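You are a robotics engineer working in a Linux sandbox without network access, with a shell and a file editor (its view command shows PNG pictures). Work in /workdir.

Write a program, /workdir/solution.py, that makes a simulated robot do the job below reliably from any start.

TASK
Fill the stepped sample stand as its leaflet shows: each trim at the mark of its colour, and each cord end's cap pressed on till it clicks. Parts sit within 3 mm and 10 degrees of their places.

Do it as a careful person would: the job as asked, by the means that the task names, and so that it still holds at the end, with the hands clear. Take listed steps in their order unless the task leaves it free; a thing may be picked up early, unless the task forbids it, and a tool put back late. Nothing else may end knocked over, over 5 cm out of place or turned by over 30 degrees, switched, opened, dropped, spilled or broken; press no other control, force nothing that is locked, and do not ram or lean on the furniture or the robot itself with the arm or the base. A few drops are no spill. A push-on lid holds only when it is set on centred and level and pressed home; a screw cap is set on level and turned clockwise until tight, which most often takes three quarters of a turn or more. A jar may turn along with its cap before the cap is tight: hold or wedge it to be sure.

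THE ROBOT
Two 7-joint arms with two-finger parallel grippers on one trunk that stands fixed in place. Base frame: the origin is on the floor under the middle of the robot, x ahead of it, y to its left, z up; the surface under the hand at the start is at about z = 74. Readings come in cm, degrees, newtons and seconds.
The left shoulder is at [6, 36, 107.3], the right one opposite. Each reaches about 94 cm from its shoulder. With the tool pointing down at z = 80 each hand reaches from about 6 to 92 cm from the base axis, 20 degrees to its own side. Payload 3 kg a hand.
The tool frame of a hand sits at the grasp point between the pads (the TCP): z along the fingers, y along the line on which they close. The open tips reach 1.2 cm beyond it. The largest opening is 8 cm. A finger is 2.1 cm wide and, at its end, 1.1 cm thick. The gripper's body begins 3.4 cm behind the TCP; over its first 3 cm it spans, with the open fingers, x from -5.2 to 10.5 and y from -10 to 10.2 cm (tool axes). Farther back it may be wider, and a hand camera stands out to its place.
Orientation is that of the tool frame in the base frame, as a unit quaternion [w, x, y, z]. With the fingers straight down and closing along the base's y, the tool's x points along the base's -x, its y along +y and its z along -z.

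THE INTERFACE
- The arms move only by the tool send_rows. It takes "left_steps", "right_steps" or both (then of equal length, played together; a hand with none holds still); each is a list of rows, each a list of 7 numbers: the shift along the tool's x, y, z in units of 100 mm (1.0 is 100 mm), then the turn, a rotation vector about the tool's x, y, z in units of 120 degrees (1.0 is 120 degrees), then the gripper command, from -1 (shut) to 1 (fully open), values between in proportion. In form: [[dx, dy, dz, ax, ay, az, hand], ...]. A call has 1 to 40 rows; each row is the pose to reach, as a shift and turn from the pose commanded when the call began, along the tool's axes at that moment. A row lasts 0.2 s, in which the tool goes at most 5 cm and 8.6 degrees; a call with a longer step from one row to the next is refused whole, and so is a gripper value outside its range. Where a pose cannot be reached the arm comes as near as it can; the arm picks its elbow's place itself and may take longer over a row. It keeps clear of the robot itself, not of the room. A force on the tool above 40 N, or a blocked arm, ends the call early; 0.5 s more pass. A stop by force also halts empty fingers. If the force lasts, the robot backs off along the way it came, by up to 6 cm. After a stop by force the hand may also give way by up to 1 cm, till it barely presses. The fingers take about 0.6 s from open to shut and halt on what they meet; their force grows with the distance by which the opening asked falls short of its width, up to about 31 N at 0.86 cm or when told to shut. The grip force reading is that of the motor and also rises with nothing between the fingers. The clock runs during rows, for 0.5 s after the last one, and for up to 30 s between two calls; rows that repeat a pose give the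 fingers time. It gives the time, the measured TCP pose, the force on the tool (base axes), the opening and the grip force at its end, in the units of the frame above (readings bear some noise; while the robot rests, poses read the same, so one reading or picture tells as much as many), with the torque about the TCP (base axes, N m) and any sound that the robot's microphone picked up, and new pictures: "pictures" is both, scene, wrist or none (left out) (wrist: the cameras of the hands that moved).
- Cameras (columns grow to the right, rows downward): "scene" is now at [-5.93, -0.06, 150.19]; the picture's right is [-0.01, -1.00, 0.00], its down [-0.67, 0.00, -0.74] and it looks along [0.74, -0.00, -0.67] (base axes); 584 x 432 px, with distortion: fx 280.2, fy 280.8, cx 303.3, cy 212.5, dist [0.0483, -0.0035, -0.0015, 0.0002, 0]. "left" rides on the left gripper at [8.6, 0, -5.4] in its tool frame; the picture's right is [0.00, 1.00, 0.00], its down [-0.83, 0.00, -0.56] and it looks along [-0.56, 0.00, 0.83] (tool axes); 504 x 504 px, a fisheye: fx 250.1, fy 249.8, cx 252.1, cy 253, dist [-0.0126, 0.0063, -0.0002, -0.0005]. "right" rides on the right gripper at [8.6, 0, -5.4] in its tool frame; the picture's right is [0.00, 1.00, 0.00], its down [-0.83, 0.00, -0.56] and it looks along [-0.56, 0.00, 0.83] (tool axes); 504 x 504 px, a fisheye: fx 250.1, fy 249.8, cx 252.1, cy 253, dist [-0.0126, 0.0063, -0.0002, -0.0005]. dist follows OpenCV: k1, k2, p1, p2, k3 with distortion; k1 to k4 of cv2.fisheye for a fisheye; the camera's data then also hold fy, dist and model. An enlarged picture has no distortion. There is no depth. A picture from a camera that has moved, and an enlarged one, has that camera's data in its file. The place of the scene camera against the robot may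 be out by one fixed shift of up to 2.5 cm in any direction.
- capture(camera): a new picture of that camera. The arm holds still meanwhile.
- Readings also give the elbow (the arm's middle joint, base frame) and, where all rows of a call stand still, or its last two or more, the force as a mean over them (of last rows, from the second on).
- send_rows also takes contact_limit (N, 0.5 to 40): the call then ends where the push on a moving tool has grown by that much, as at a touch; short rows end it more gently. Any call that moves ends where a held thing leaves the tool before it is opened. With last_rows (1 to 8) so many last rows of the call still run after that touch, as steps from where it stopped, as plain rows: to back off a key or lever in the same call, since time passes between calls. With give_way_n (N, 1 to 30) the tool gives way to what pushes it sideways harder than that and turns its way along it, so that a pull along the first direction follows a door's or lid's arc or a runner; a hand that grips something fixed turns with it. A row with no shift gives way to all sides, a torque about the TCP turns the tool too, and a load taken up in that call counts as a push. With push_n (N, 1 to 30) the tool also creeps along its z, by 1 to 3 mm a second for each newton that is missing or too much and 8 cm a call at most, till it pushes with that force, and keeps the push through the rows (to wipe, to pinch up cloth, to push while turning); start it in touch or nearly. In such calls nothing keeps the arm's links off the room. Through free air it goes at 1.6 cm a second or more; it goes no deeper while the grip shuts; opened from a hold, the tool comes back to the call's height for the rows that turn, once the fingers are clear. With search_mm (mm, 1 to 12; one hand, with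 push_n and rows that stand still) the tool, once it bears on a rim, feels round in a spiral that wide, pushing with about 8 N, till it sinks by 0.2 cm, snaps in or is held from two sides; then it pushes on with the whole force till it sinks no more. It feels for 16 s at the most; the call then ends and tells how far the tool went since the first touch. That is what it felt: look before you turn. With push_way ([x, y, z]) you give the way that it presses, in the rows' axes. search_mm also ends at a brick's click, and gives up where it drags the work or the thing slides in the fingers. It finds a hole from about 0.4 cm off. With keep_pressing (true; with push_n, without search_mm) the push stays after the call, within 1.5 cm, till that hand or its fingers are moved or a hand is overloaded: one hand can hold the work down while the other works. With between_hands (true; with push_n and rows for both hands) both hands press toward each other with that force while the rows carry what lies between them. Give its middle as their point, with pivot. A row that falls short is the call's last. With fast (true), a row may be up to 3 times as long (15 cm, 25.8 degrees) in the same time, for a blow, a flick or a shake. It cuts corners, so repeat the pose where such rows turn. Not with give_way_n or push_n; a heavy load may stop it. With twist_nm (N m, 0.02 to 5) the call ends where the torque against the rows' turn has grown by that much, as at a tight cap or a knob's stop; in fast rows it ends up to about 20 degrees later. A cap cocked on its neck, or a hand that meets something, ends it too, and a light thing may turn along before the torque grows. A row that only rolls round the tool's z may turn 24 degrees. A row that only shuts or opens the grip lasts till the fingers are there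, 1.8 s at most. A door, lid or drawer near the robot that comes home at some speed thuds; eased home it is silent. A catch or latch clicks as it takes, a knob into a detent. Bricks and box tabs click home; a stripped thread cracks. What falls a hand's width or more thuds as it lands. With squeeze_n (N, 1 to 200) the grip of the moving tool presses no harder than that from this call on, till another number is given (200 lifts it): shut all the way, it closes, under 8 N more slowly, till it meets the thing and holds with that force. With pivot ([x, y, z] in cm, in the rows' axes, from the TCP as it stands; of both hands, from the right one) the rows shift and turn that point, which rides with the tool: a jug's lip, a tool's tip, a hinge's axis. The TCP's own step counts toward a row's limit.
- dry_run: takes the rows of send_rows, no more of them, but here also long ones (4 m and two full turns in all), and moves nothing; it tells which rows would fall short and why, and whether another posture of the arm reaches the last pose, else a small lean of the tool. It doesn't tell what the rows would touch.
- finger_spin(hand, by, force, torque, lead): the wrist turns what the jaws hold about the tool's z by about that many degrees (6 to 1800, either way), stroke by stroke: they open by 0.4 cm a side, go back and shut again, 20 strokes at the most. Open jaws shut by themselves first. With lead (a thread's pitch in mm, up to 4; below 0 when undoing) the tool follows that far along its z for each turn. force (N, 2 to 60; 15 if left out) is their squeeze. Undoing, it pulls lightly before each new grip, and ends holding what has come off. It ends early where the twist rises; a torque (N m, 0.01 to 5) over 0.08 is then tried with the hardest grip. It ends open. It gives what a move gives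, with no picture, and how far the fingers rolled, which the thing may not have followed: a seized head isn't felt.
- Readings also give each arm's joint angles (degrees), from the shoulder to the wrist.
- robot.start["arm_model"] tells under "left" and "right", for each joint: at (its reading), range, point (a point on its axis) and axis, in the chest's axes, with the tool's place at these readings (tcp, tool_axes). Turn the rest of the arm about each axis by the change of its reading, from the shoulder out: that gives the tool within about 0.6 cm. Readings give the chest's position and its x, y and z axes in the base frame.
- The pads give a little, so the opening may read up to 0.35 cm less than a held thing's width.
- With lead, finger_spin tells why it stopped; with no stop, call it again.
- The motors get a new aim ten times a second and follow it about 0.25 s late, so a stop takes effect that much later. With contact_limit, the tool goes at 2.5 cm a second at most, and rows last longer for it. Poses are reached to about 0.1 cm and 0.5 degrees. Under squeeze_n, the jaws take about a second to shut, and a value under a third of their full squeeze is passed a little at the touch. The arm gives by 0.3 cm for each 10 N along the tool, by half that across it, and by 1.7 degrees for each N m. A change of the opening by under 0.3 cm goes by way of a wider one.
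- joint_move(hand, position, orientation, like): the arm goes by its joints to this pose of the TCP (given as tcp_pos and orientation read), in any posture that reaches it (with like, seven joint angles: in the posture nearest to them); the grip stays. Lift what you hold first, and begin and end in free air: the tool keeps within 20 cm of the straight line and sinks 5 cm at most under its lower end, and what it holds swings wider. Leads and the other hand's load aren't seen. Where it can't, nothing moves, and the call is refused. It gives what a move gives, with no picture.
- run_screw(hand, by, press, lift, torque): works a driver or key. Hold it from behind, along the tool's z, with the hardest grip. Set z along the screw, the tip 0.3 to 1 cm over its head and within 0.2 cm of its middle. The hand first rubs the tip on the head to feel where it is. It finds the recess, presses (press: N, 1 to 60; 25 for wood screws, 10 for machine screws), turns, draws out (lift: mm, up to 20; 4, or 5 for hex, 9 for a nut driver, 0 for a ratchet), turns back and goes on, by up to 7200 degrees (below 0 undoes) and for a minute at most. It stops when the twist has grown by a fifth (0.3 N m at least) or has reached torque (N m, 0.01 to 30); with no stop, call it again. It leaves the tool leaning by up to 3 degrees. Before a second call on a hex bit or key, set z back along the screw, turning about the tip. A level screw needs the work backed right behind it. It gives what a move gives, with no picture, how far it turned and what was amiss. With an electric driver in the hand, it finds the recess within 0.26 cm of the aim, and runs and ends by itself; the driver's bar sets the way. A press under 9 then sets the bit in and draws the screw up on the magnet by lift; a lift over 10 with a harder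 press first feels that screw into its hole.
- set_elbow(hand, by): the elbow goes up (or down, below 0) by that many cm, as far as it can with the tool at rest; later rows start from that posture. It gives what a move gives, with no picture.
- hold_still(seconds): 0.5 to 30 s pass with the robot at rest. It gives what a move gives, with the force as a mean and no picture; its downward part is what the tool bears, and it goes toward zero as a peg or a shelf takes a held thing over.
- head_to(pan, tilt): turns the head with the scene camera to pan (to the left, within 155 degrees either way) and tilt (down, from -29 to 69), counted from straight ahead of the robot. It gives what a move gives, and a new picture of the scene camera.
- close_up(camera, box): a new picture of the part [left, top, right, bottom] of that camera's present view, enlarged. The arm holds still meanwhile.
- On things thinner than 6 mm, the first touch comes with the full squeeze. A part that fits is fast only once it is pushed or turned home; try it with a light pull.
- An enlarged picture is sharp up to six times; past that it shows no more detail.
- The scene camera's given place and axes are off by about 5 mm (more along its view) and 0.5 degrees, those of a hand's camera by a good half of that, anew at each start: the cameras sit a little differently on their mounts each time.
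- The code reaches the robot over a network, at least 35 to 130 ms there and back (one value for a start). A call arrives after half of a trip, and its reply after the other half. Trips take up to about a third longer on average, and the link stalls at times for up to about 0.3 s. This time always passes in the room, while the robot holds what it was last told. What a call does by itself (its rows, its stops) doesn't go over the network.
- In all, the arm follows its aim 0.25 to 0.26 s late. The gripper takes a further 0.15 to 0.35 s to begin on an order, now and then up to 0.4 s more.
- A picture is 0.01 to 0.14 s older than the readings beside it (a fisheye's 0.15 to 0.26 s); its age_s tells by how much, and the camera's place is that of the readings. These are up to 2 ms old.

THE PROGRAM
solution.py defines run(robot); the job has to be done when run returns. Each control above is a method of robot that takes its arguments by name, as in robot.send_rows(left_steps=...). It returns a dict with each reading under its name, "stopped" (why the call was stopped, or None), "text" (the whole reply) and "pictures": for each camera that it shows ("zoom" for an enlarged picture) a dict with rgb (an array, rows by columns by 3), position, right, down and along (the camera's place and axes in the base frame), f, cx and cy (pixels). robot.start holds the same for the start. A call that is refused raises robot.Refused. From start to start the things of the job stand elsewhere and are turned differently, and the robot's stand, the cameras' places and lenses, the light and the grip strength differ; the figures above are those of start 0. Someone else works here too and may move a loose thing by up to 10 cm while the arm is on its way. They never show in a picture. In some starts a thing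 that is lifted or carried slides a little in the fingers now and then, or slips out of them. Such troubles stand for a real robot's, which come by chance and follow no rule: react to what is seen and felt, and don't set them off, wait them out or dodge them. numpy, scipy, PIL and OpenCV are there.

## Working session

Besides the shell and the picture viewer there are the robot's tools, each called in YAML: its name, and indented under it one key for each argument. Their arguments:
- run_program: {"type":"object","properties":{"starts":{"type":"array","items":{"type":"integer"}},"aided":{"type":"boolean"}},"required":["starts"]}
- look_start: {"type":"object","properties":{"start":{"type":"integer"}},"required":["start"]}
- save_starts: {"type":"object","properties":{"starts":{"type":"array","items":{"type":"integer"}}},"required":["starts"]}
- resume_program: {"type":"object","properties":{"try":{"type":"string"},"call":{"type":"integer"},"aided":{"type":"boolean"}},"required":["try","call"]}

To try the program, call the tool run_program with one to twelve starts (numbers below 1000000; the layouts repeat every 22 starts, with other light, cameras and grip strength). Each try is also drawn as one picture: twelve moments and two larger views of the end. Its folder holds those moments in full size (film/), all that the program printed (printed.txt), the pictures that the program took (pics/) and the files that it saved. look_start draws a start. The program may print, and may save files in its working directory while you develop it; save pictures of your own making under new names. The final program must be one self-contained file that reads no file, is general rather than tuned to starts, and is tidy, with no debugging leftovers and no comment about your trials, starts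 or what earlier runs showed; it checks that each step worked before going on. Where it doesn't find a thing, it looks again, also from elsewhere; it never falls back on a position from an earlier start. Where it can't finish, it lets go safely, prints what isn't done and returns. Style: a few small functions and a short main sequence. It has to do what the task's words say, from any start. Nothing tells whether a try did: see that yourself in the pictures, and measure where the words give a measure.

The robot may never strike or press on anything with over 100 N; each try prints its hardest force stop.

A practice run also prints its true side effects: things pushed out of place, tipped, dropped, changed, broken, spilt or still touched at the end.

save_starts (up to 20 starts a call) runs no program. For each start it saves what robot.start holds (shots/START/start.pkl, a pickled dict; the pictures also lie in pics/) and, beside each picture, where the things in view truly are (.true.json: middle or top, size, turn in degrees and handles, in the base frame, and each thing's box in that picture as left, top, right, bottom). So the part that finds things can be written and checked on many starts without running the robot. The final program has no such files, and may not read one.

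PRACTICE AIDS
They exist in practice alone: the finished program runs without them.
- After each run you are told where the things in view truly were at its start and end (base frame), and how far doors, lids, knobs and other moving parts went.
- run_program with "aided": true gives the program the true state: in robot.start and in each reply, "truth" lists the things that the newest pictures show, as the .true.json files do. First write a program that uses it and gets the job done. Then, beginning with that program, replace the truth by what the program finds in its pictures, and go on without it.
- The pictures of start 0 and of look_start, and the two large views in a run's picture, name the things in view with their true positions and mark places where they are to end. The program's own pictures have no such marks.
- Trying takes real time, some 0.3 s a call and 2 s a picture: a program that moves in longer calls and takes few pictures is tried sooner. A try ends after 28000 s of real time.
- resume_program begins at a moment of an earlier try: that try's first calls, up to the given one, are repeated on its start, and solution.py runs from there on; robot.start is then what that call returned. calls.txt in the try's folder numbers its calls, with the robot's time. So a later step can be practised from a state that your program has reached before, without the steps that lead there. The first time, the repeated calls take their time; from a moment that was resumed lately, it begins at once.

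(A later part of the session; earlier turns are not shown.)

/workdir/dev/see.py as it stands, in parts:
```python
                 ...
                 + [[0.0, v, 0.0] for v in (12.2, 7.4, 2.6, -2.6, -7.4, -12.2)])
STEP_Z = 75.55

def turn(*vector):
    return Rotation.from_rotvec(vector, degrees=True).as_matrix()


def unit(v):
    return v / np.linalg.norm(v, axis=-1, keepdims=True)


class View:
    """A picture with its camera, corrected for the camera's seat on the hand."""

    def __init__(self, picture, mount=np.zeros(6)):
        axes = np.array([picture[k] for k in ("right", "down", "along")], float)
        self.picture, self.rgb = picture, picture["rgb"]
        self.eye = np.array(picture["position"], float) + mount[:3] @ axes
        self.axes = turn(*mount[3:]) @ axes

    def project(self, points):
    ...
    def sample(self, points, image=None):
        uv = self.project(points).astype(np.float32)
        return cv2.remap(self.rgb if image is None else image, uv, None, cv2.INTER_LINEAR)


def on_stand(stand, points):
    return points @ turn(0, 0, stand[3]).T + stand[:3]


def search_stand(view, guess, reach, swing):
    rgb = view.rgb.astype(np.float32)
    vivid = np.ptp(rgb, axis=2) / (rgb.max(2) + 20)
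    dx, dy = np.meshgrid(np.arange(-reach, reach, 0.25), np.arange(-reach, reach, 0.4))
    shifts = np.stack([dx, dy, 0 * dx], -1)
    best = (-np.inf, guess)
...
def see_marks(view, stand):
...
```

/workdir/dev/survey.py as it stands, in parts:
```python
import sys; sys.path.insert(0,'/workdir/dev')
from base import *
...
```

```bash
cd /workdir && sed -i 's/^STEP_Z = 75.55/STEP_Z = 75.5/' dev/see.py && cat >> dev/see.py <<'E'


def slab(*outlines):
    """Convex pieces, half a centimetre thick, from their outlines (sideways, up)."""
    return np.array([[(x, y, z) for y, z in outline for x in (-0.25, 0.25)] for outline in outlines])


def bar(y0, y1, z0, z1):
    return [(y0, z0), (y1, z0), (y1, z1), (y0, z1)]


def d_ring(width):
    a, b, t = width / 2, 0.275 + 0.425 * width, np.linspace(0, np.pi, 11)
    outer, inner = (np.c_[(a - d) * np.cos(t), 1 + (b - d) * np.sin(t)] for d in (0, 0.5))
    return slab(bar(-a, a, 0, 0.5), bar(-a, 0.5 - a, 0, 1), bar(a - 0.5, a, 0, 1),
                *([outer[k], outer[k + 1], inner[k + 1], inner[k]] for k in range(10)))


def slider(width):
    a = width / 2
    return slab(bar(-a, 0.5 - a, 0, 2.9), bar(a - 0.5, a, 0, 2.9), *(bar(-a, a, z, z + 0.5) for z in (0, 1.2, 2.4)))


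def lathe(*profile):
    """Convex pieces of a round part, from its profile (radius, height)."""
    t = np.linspace(0, 2 * np.pi, 20, endpoint=False)
    hoops = [np.c_[r * np.cos(t), r * np.sin(t), h + 0 * t] for r, h in profile]
    return np.array([np.vstack(pair) for pair in zip(hoops, hoops[1:])])


BELL = lathe((0.8, 0), (0.8, 0.7), (1.1, 1.55), (1.1, 2.7))
CAP = lathe((0.8, 0), (0.8, 0.5), (1.08, 0.55), (1.08, 1.35), (0.9, 1.65), (0.4, 1.8))
BEAD = lathe((0.8, 0), (1.15, 0.6), (1.15, 1.6), (0.8, 2.2))


def silhouette(uv, shape):
    mask = np.zeros(shape[:2], np.uint8)
    for piece in np.int32(np.round(uv * 16)):
        cv2.fillConvexPoly(mask, cv2.convexHull(piece), 255, cv2.LINE_8, 4)
    return mask
E
cat > /tmp/col.py <<'E'
import sys; sys.path.insert(0,'/workdir/dev')
from see import *
import pickle,json,glob
import matplotlib; matplotlib.use('Agg'); import matplotlib.pyplot as plt
np.set_printoptions(precision=2,suppress=True,linewidth=170)
cal=pickle.load(open('/tmp/cal.pkl','rb'))
def truth(s):
    T={}
    for f in glob.glob(f'shots/{s}/pics/*.true.json'):
        for t in json.load(open(f))['things']: T[(t['name'],tuple(t['centre']))]=t
    return list(T.values())
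def model(t):
    n=t['name']; return d_ring(t['size'][0]) if n=='d-ring' else slider(t['size'][0]) if 'slider' in n else BELL if 'bell' in n else CAP if 'cap' in n else BEAD
if __name__=='__main__':
  fig,ax=plt.subplots(4,3,figsize=(18,14)); ax=ax.ravel()
  for a,s in zip(ax,(0,1,2,3,5,7,8,10,13,14,17,19)):
    L=pickle.load(open(f'runs/009_start{s}/log.pkl','rb')); T=truth(s)
    for side,o in(('right',0),('left',8)):
        m,st=cal[s,side]
        f=see_marks(View(L[o+2],m),st); white=np.median([q[3] for q in f],0); g=white.mean()/white
        def hs(px):
            h=cv2.cvtColor(np.float32(px*g).reshape(-1,1,3)/255,cv2.COLOR_RGB2HSV)[:,0]; return (h[:,0]+30)%360-30,h[:,1]
        for q in f: a.plot(*hs(q[2]),'k+' if side=='left' else 'kx',zorder=5)
        for k in(6,7):
            v=View(L[o+k],m); allm=np.zeros((504,504),np.uint8)
            for t in T:
                P=model(t).copy(); 
                if 'bead' not in t['name']: P[...,2]=np.maximum(P[...,2],.6)
                P=P@turn(0,0,t['yaw']+90).T+[*t['centre'][:2],t['foot_top_z'][0]]
                mk=silhouette(v.project(P),(504,504)); allm|=mk
                if np.linalg.norm(P.mean((0,1))[:2]-v.eye[:2])>17: continue
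                mk=cv2.erode(mk,np.ones((3,3)))>0; px=v.rgb[mk][::3]
                if len(px): a.scatter(*hs(px),c=px/255,s=2)
            X,Y=np.meshgrid(np.arange(-12,12,.5),np.arange(-12,12,.5)); P=np.stack([X+max(74,v.eye[0]),Y+v.eye[1],74.8+0*X],-1)
            px=v.sample(P)[v.sample(P,cv2.dilate(allm,np.ones((7,7))))==0]
            if k==7: a.scatter(*hs(px),c='gray',s=1,alpha=.4)
    a.set_title(str(s)+str(white)); a.set_xlim(-30,330); a.set_ylim(0,1); a.set_xticks(range(-30,330,30)); a.grid()
  plt.tight_layout(); plt.savefig('/tmp/v.png',dpi=95)
E
python3 /tmp/col.py
```

```text
Traceback (most recent call last):
  File "/tmp/col.py", line 4, in <module>
    import matplotlib; matplotlib.use('Agg'); import matplotlib.pyplot as plt
    ^^^^^^^^^^^^^^^^^
ModuleNotFoundError: No module named 'matplotlib'
```

View /tmp/v.png

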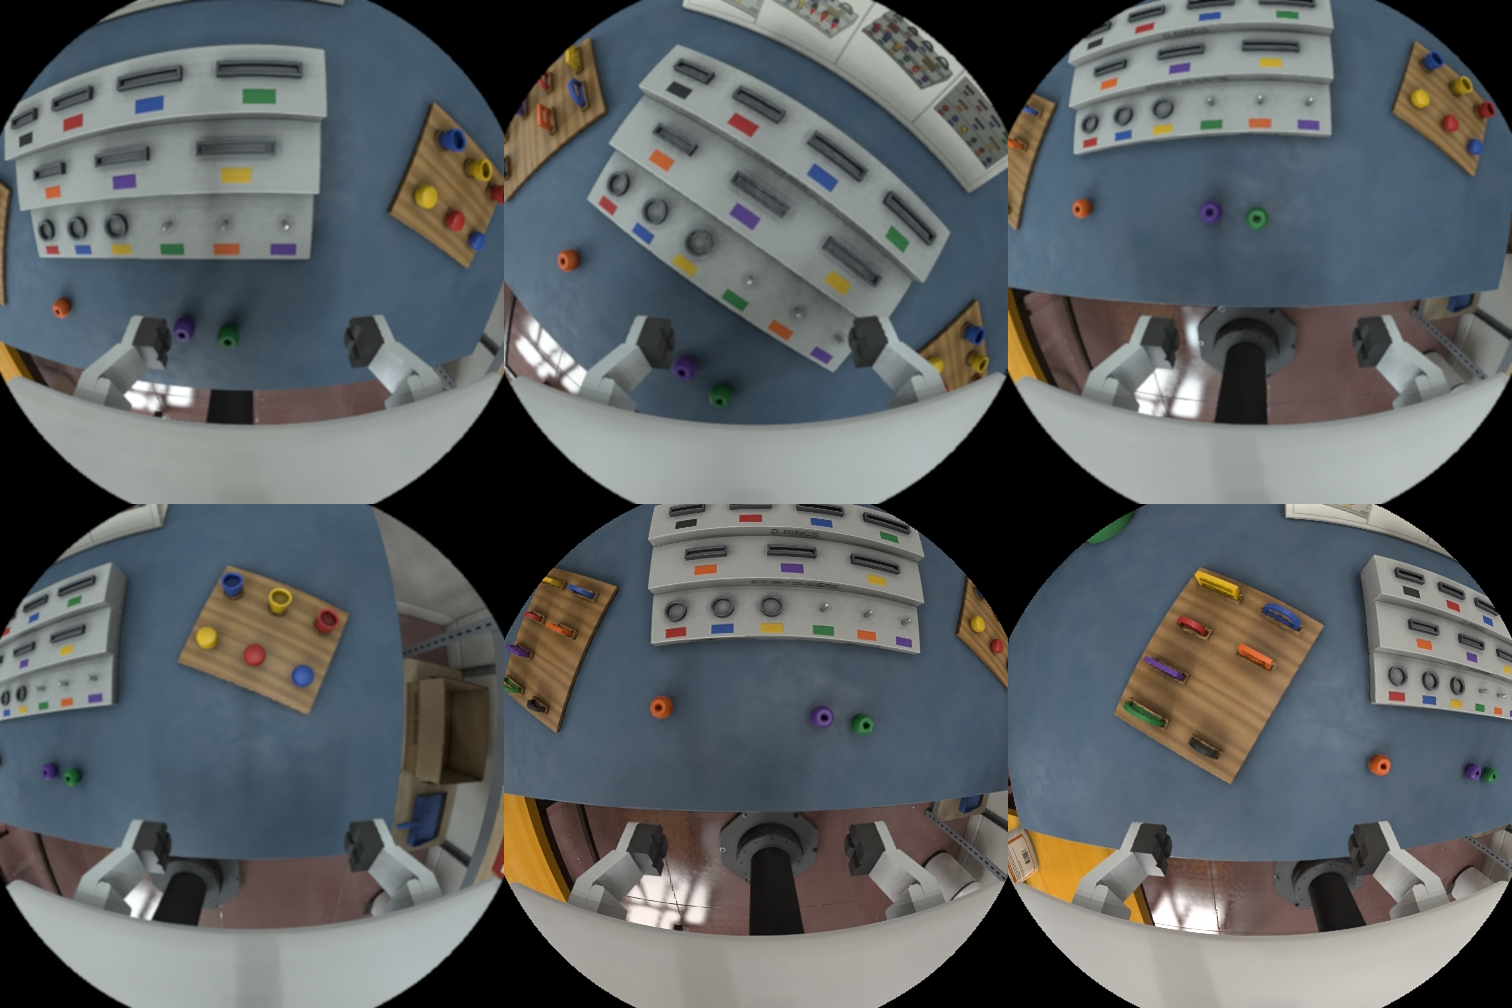

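```bash
cd /workdir && python3 - <<'E'
s=open('/tmp/col.py').read()
s=s.replace("import matplotlib; matplotlib.use('Agg'); import matplotlib.pyplot as plt","""
class Ax:
    def __init__(s):
        s.im=np.full((260,720,3),255,np.uint8)
        for h in range(0,360,30): cv2.line(s.im,(h*2,0),(h*2,260),(220,220,220))
        for v in range(0,250,50): cv2.line(s.im,(0,v),(720,v),(220,220,220))
    def scatter(s,h,t,c,**k):
        x=np.clip(((h+30)*2).astype(int),0,719); y=np.clip(((1-t)*250).astype(int),0,259)
        s.im[y,x]=(150,150,150) if isinstance(c,str) else (c*255).astype(np.uint8)
    def plot(s,h,t,m,**k): s.L=getattr(s,'L',[])+[(int((h[0]+30)*2),int((1-t[0])*250))]
    def done(s,t):
        for p in s.L: cv2.drawMarker(s.im,p,(0,0,0),cv2.MARKER_CROSS,7)
        cv2.putText(s.im,t,(200,20),0,.5,(0,0,0)); s.im[-1]=0; s.im[:,-1]=0
""").replace("fig,ax=plt.subplots(4,3,figsize=(18,14)); ax=ax.ravel()","ax=[Ax() for _ in range(12)]")
s=s[:s.index("    a.set_title")]+"""    a.done(str(s)+str(white))
  cv2.imwrite('/tmp/v.png',np.vstack([np.hstack([a.im for a in ax[i:i+2]]) for i in range(0,12,2)])[...,::-1])
"""
open('/tmp/col.py','w').write(s)
E
python3 /tmp/col.py
```

```text
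Traceback (most recent call last):
  File "/tmp/col.py", line 46, in <module>
    if len(px): a.scatter(*hs(px),c=px/255,s=2)
                ~~~~~~~~~^^^^^^^^^^^^^^^^^^^^^^
TypeError: Ax.scatter() got multiple values for argument 's'
```

View /tmp/v.png

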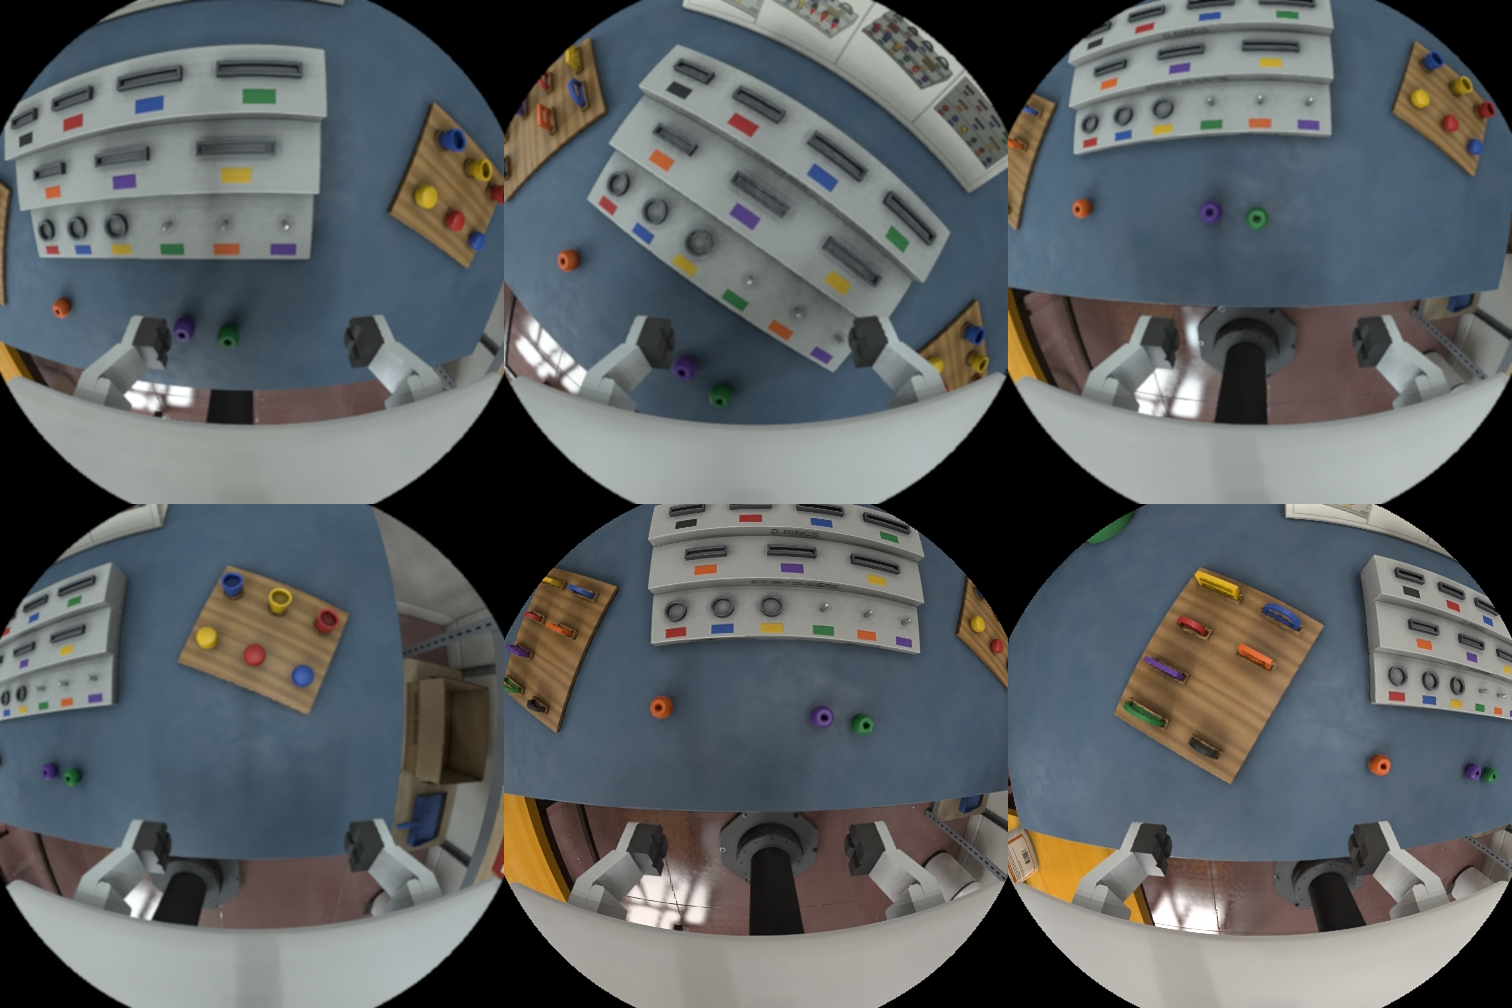

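```bash
cd /workdir && rm -f /tmp/v.png; sed -i 's/,s=2)/)/; s/,s=1,alpha=.4//' /tmp/col.py && python3 /tmp/col.py
```

```text
(no output)
```

View /tmp/v.png

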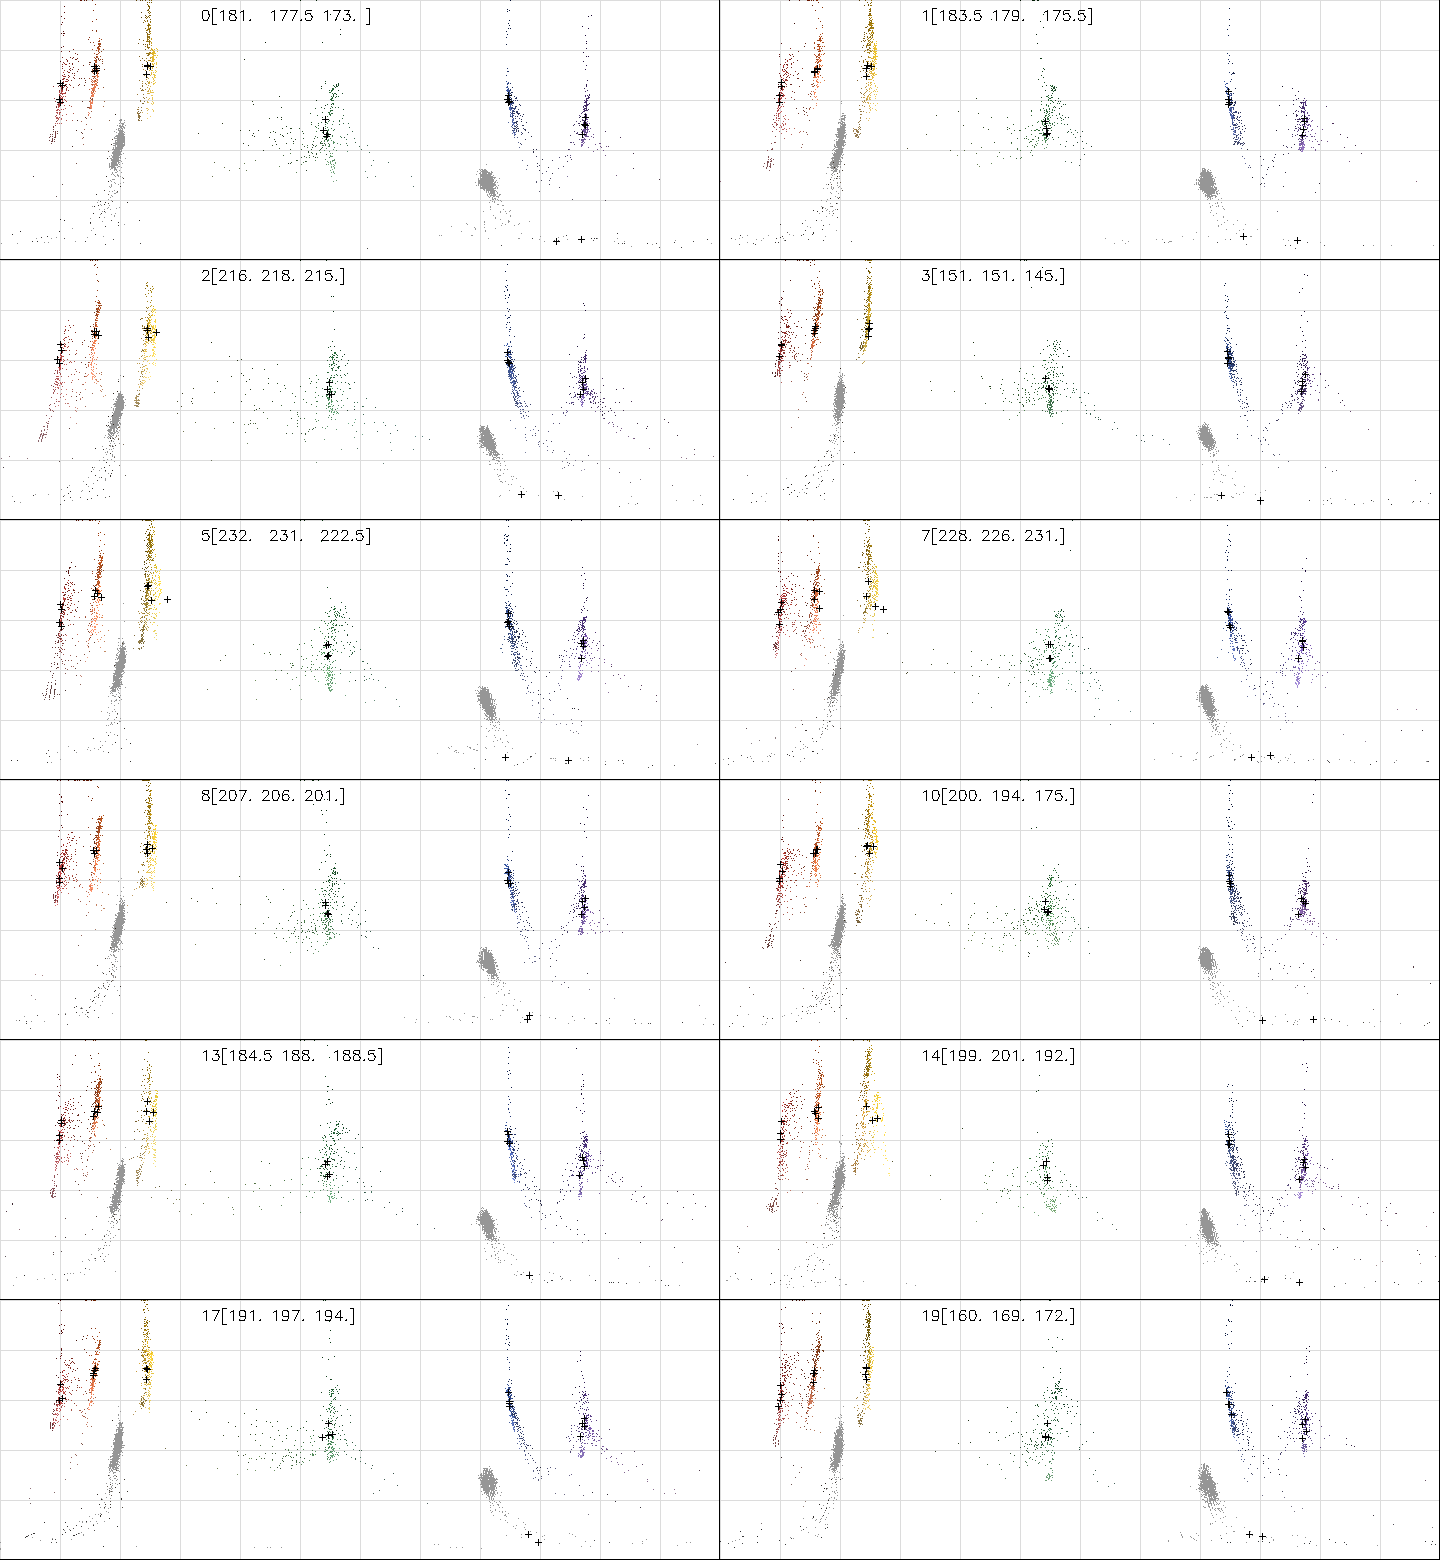

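```bash
cd /workdir && python3 - <<'E'
s=open('dev/see.py').read()
s=s.replace('''    def __init__(self, picture, mount=np.zeros(6)):''','''    def __init__(self, picture, mount=np.zeros(6), balance=1.0):''').replace('''self.picture, self.rgb = picture, picture["rgb"]''','''self.picture, self.rgb = picture, np.float32(picture["rgb"] * balance)''')
s=s.replace('''cv2.INTER_LINEAR)

''','''cv2.INTER_LINEAR)

    def crop(self, centre, radius):
        """The undistorted view of what lies within `radius` of a point."""
        along = unit(centre - self.eye)
        right = unit(np.cross(self.axes[1], along))
        down, half = np.cross(along, right), int(radius * PIXELS)
        steps = (np.arange(-half, half)[:, None] + 0.5) / PIXELS
        return View(dict(rgb=self.sample(centre + steps * right + steps[:, None] * down), position=self.eye, right=right,
                         down=down, along=along, f=np.linalg.norm(centre - self.eye) * PIXELS, cx=half, cy=half))

''',1)
s=s.replace("STEP_Z = 75.5","""STEP_Z = 75.5
PIXELS = 24
HUES = {"red": (-14, 9, 0.3), "orange": (10, 23, 0.45), "yellow": (36, 62, 0.38), "green": (90, 175, 0.2),
        "blue": (218, 243, 0.38), "purple": (247, 295, 0.24)}""")
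s+='''

def pose(position, rotation=np.eye(3)):
    return np.block([[rotation, np.reshape(position, (3, 1))], [np.zeros(3), 1]])


def placed(frame, points):
    return points @ frame[:3, :3].T + frame[:3, 3]


def likeness(rgb, colour):
    """How much each pixel looks like that colour, from 0 to 1."""
    hue, saturation, value = cv2.split(cv2.cvtColor(cv2.GaussianBlur(rgb, (0, 0), 0.7), cv2.COLOR_RGB2HSV))
    if colour == "black":
        margins = [(0.25 - saturation) / 0.1, (0.6 - value / np.percentile(value, 75)) / 0.15]
    else:
        low, high, least = HUES[colour]
        hue = (hue + 40) % 360 - 40
        margins = [(hue - low) / 4, (high - hue) / 4, (saturation - least) / 0.1]
    return np.clip(0.5 + np.min(margins, 0), 0, 1)


def fit(crops, shape, start, slack, blurs=(5, 2, 1.5)):
    """Moves a shape from `start` till its outline matches; `slack` is the likely shift and turn on its own axes."""
    free, slack = np.flatnonzero(slack), np.array(slack, float)
    middle = pose(shape.mean((0, 1)))
    steps = np.array([0.05, 0.05, 0.05, 2, 2, 2])

    def frame(x):
        return start @ middle @ pose(x[:3], turn(*x[3:])) @ np.linalg.inv(middle)

    def masks(x):
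        return [silhouette(view.project(placed(frame(x), shape)), seen.shape) / np.float32(255) for view, seen, _ in crops]

    def errors(x, blur):
        return np.concatenate([cv2.GaussianBlur((mask - seen) * care, (0, 0), blur)[::2, ::2].ravel()
                               for mask, (_, seen, care) in zip(masks(x), crops)] + [x[free] / slack[free]])

    x = np.zeros(6)
    for blur in blurs:
        for _ in range(3):
            slopes = np.array([errors(x + d, blur) - errors(x - d, blur) for d in np.diag(steps)[free] * blur / 2]).T
            x[free] -= np.linalg.lstsq(slopes, errors(x, blur), rcond=None)[0] * steps[free] * blur
    return frame(x), min(overlap(mask, seen, care) for mask, (_, seen, care) in zip(masks(x), crops))


def overlap(mask, seen, care):
    near = cv2.dilate(mask, np.ones((PIXELS, PIXELS)))
    return (mask * seen * care).sum() / ((np.maximum(mask, seen * near) * care).sum() + 1)
'''
open('dev/see.py','w').write(s)
E
cat > /tmp/fit.py <<'E'
import sys; sys.path.insert(0,'/workdir/dev'); sys.path.insert(0,'/tmp')
from see import *
from col import truth,model,cal
import pickle,time
np.set_printoptions(precision=2,suppress=True,linewidth=170)
rng=np.random.default_rng(0); tiles=[]; res={}
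for s in (0,1,2,3,5,7,8,10,13,14,17,19):
    L=pickle.load(open(f'runs/009_start{s}/log.pkl','rb')); T=truth(s); row={}
    for t in T:
        n=t['name']; side,o,k=('left',8,7) if 'ring' in n or 'slider' in n else ('right',0,6 if 'bead' in n else 7)
        m,st=cal[s,side]; white=np.median([q[3] for q in see_marks(View(L[o+2],m),st)],0)
        v=View(L[o+k],m,white.mean()/white)
        P=model(t).copy()
        if 'bead' not in n: P[...,2]=np.maximum(P[...,2],.6)
        z=74. if 'bead' in n else 74.9
        F=pose([*t['centre'][:2],z],turn(0,0,t['yaw']+90)); flat=side=='left'
        c=v.crop(placed(F,P.mean((0,1))),3.6 if flat else 2.6); mk=silhouette(c.project(placed(F,P)),c.rgb.shape)>0
        col=max([*HUES,'black'],key=lambda q:likeness(c.rgb,q)[mk].mean())
        seen=likeness(c.rgb,col); t0=time.time()
        G,sc=fit([(c,seen,1)],P,F@pose([*rng.normal(0,.15,2),0],turn(0,0,rng.normal(0,6)*flat)),[1,1,0,0,0,20*flat]); dt=time.time()-t0
        D=np.linalg.inv(F)@G if flat else pose(G[:3,3]-F[:3,3])
        res.setdefault((n,col),[]).append([*D[:2,3],np.degrees(np.arctan2(D[1,0],D[0,0])),sc,dt])
        im=np.uint8(np.clip(c.rgb,0,255)); im2=np.uint8(seen[...,None]*[255,255,255])
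        cs=cv2.findContours(silhouette(c.project(placed(G,P)),im.shape),cv2.RETR_LIST,cv2.CHAIN_APPROX_NONE)[0]
        cv2.drawContours(im2,cs,-1,(255,0,255)); row[n,col]=cv2.resize(np.hstack([im,im2]),(250,125),interpolation=cv2.INTER_AREA)
    tiles.append(np.hstack([row.get(k,np.zeros((125,250,3),np.uint8)) for k in [('d-ring','black'),('d-ring','blue'),('d-ring','red'),('strap slider','orange'),('cord end bell','blue'),('cord end cap','yellow')]]))
for k,v in sorted(res.items()): v=np.array(v); print(k,len(v),v.mean(0),v.std(0)[:3],v[:,3].min().round(2))
cv2.imwrite('/tmp/v.png',np.vstack(tiles[:9])[...,::-1])
E
rm /tmp/v.png; python3 /tmp/fit.py
```

```text
('cord bead', 'green') 12 [ 0.02 -0.01  0.    0.97  0.03] [0.1  0.07 0.  ] 0.96
('cord bead', 'orange') 12 [-0.02 -0.09  0.    0.86  0.03] [0.08 0.06 0.  ] 0.84
('cord bead', 'purple') 12 [-0.01 -0.04  0.    0.91  0.03] [0.09 0.05 0.  ] 0.86
('cord end bell', 'blue') 12 [0.   0.04 0.   0.75 0.03] [0.09 0.08 0.  ] 0.73
('cord end bell', 'red') 12 [-0.   -0.01  0.    0.85  0.03] [0.1  0.06 0.  ] 0.77
('cord end bell', 'yellow') 12 [-0.03 -0.    0.    0.89  0.03] [0.12 0.05 0.  ] 0.82
('cord end cap', 'blue') 12 [0.   0.   0.   0.83 0.03] [0.1  0.05 0.  ] 0.76
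('cord end cap', 'red') 12 [-0.03 -0.01  0.    0.88  0.03] [0.09 0.07 0.  ] 0.81
('cord end cap', 'yellow') 12 [0.01 0.01 0.   0.88 0.03] [0.09 0.07 0.  ] 0.83
('d-ring', 'black') 12 [ 0.04  0.01 -1.13  0.67  0.05] [0.06 0.07 1.63] 0.49
('d-ring', 'blue') 12 [-0.03  0.01  0.08  0.7   0.05] [0.08 0.09 0.72] 0.63
('d-ring', 'green') 12 [0.03 0.01 0.82 0.82 0.05] [0.06 0.05 0.66] 0.7
('d-ring', 'red') 12 [ 0.01 -0.01 -1.39  0.81  0.05] [0.08 0.08 1.25] 0.79
('strap slider', 'orange') 12 [-0.01  0.01  0.63  0.85  0.05] [0.08 0.07 0.64] 0.75
('strap slider', 'purple') 12 [0.02 0.02 0.02 0.85 0.05] [0.05 0.08 0.5 ] 0.79
('strap slider', 'yellow') 12 [-0.04 -0.04  1.15  0.83  0.05] [0.08 0.07 0.34] 0.74
```

View /tmp/v.png

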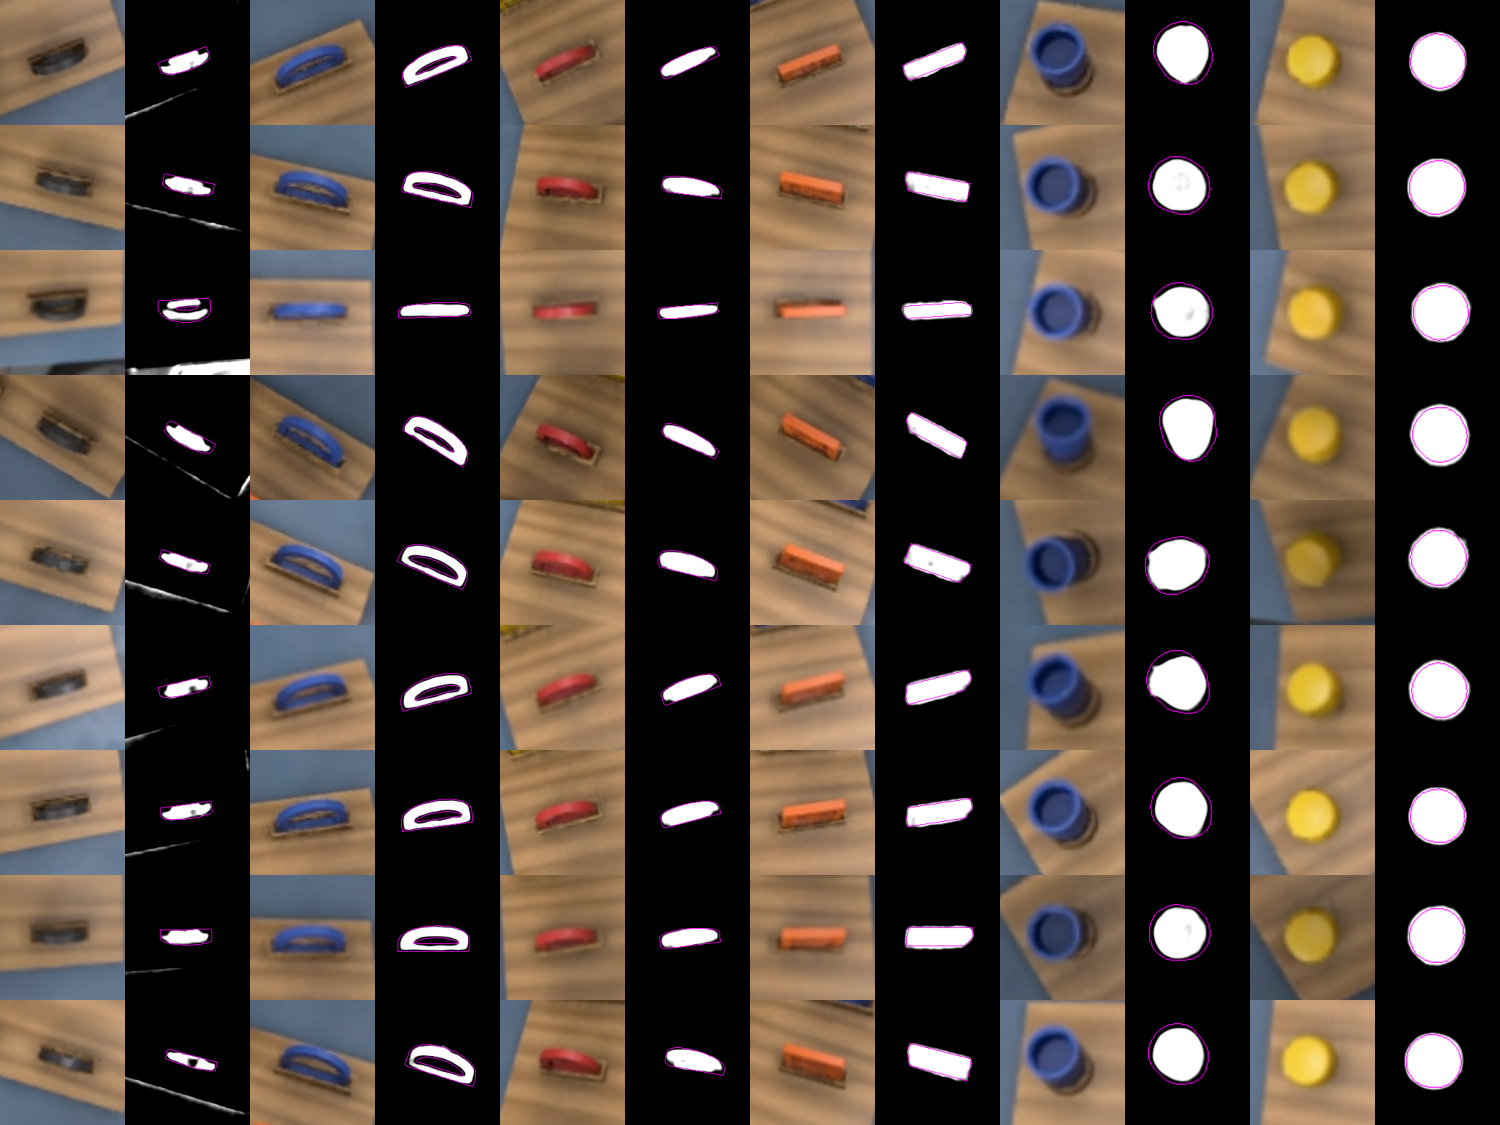

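```bash
cd /workdir && python3 - <<'E'
import pickle
d=pickle.load(open('shots/0/start.pkl','rb'))
print([k for k in d])
for s in('left','right'):
    m=d['arm_model'][s]; print(s,[ (k, v if k!='joints' else [j['range'] for j in v]) for k,v in m.items()])
E
grep -h -i -B1 -A1 "heard" runs/00[78]_start0/printed.txt | head -20; head -c 600 runs/008_start0/calls.txt
```

```text
['stopped', 'text', 't', 'left_tcp_pos', 'left_orientation', 'left_ft_force', 'left_moment', 'left_finger_gap', 'left_grasp_force', 'left_joint angles', 'left_elbow', 'right_tcp_pos', 'right_orientation', 'right_ft_force', 'right_moment', 'right_finger_gap', 'right_grasp_force', 'right_joint angles', 'right_elbow', 'chest position', 'chest axes', 'head pan, tilt', 'pictures', 'arm_model']
left [('at', [7.67, -12.5, 5.79, 145.41, 1.71, 47.05, 12.15]), ('range', [[-164.0, 164.0], [-99.0, 99.0], [-164.0, 164.0], [6.0, 174.0], [-164.0, 164.0], [-33.0, 179.0], [-209.0, 119.0]]), ('point', [[6.0, 36.0, 0.0], [6.0, 36.0, 0.0], [-0.78, 36.91, 30.85], [7.05, 35.02, 32.63], [39.97, 27.68, 12.5], [39.97, 27.68, 12.5], [48.57, 25.82, 1.8]]), ('axis', [[0.0, 0.0, -1.0], [0.1335, 0.9911, 0.0], [0.2145, -0.0289, -0.9763], [0.2303, 0.9729, 0.0218], [-0.7155, 0.1541, 0.6814], [0.2106, 0.9776, 0.0], [0.0001, 0.0, 1.0]]), ('slides', [False, False, False, False, False, False, False]), ('tcp', [48.57, 25.82, -8.2]), ('tool_axes', [[-1.0, 0.0001, 0.0001], [0.0001, 1.0, 0.0], [-0.0001, 0.0, -1.0]])]
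right [('at', [14.95, 4.35, 5.15, 119.68, -0.47, 55.98, 20.35]), ('range', [[-164.0, 164.0], [-99.0, 99.0], [-164.0, 164.0], [6.0, 174.0], [-164.0, 164.0], [-33.0, 179.0], [-209.0, 119.0]]), ('point', [[6.0, -36.0, 0.0], [6.0, -36.0, 0.0], [8.32, -35.38, 31.51], [16.04, -32.55, 30.89], [50.24, -19.94, 16.24], [50.24, -19.94, 16.24], [58.49, -16.88, 5.54]]), ('axis', [[0.0, 0.0, 1.0], [-0.2579, 0.9662, 0.0], [0.0733, 0.0196, 0.9971], [-0.3434, 0.9392, 0.0068], [0.7772, 0.2882, -0.5594], [-0.3477, 0.9376, 0.0], [0.0001, 0.0001, -1.0]]), ('slides', [False, False, False, False, False, False, False]), ('tcp', [58.49, -16.88, -4.46]), ('tool_axes', [[-1.0, 0.0, -0.0001], [0.0, 1.0, 0.0001], [0.0001, 0.0001, -1.0]])]
      err [-0.03  0.   -0.05] [ 0.02  0.09 -0.2 ]
   in t 147.5 [77.36 14.01 79.93] F [ 0.7 -1.3  3.2] None gap 2.11 14.3 ['heard: snap']
   to go [-0.06 -0.06 -0.01]
1 1.8 s send_rows
2 3.5 s send_rows
3 5.9 s send_rows
4 8.2 s send_rows
5 11.0 s send_rows
6 12.5 s send_rows
7 12.6 s capture
8 13.3 s send_rows
9 14.7 s send_rows
10 15.7 s send_rows
11 17.1 s send_rows
12 18.4 s send_rows
13 19.3 s send_rows
14 20.7 s send_rows
15 21.7 s send_rows
16 23.1 s send_rows
17 24.4 s send_rows
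18 25.4 s send_rows
19 26.7 s send_rows
20 27.7 s send_rows
21 29.1 s send_rows
22 30.5 s send_rows
23 31.4 s send_rows
24 32.8 s send_rows
25 34.1 s send_rows
26 35.5 s send_rows
27 36.4 s send_rows
28 37.8 s send_rows
29 39.2 s send_rows
30 40.5 s send_rows
31 40.6 s captu
```

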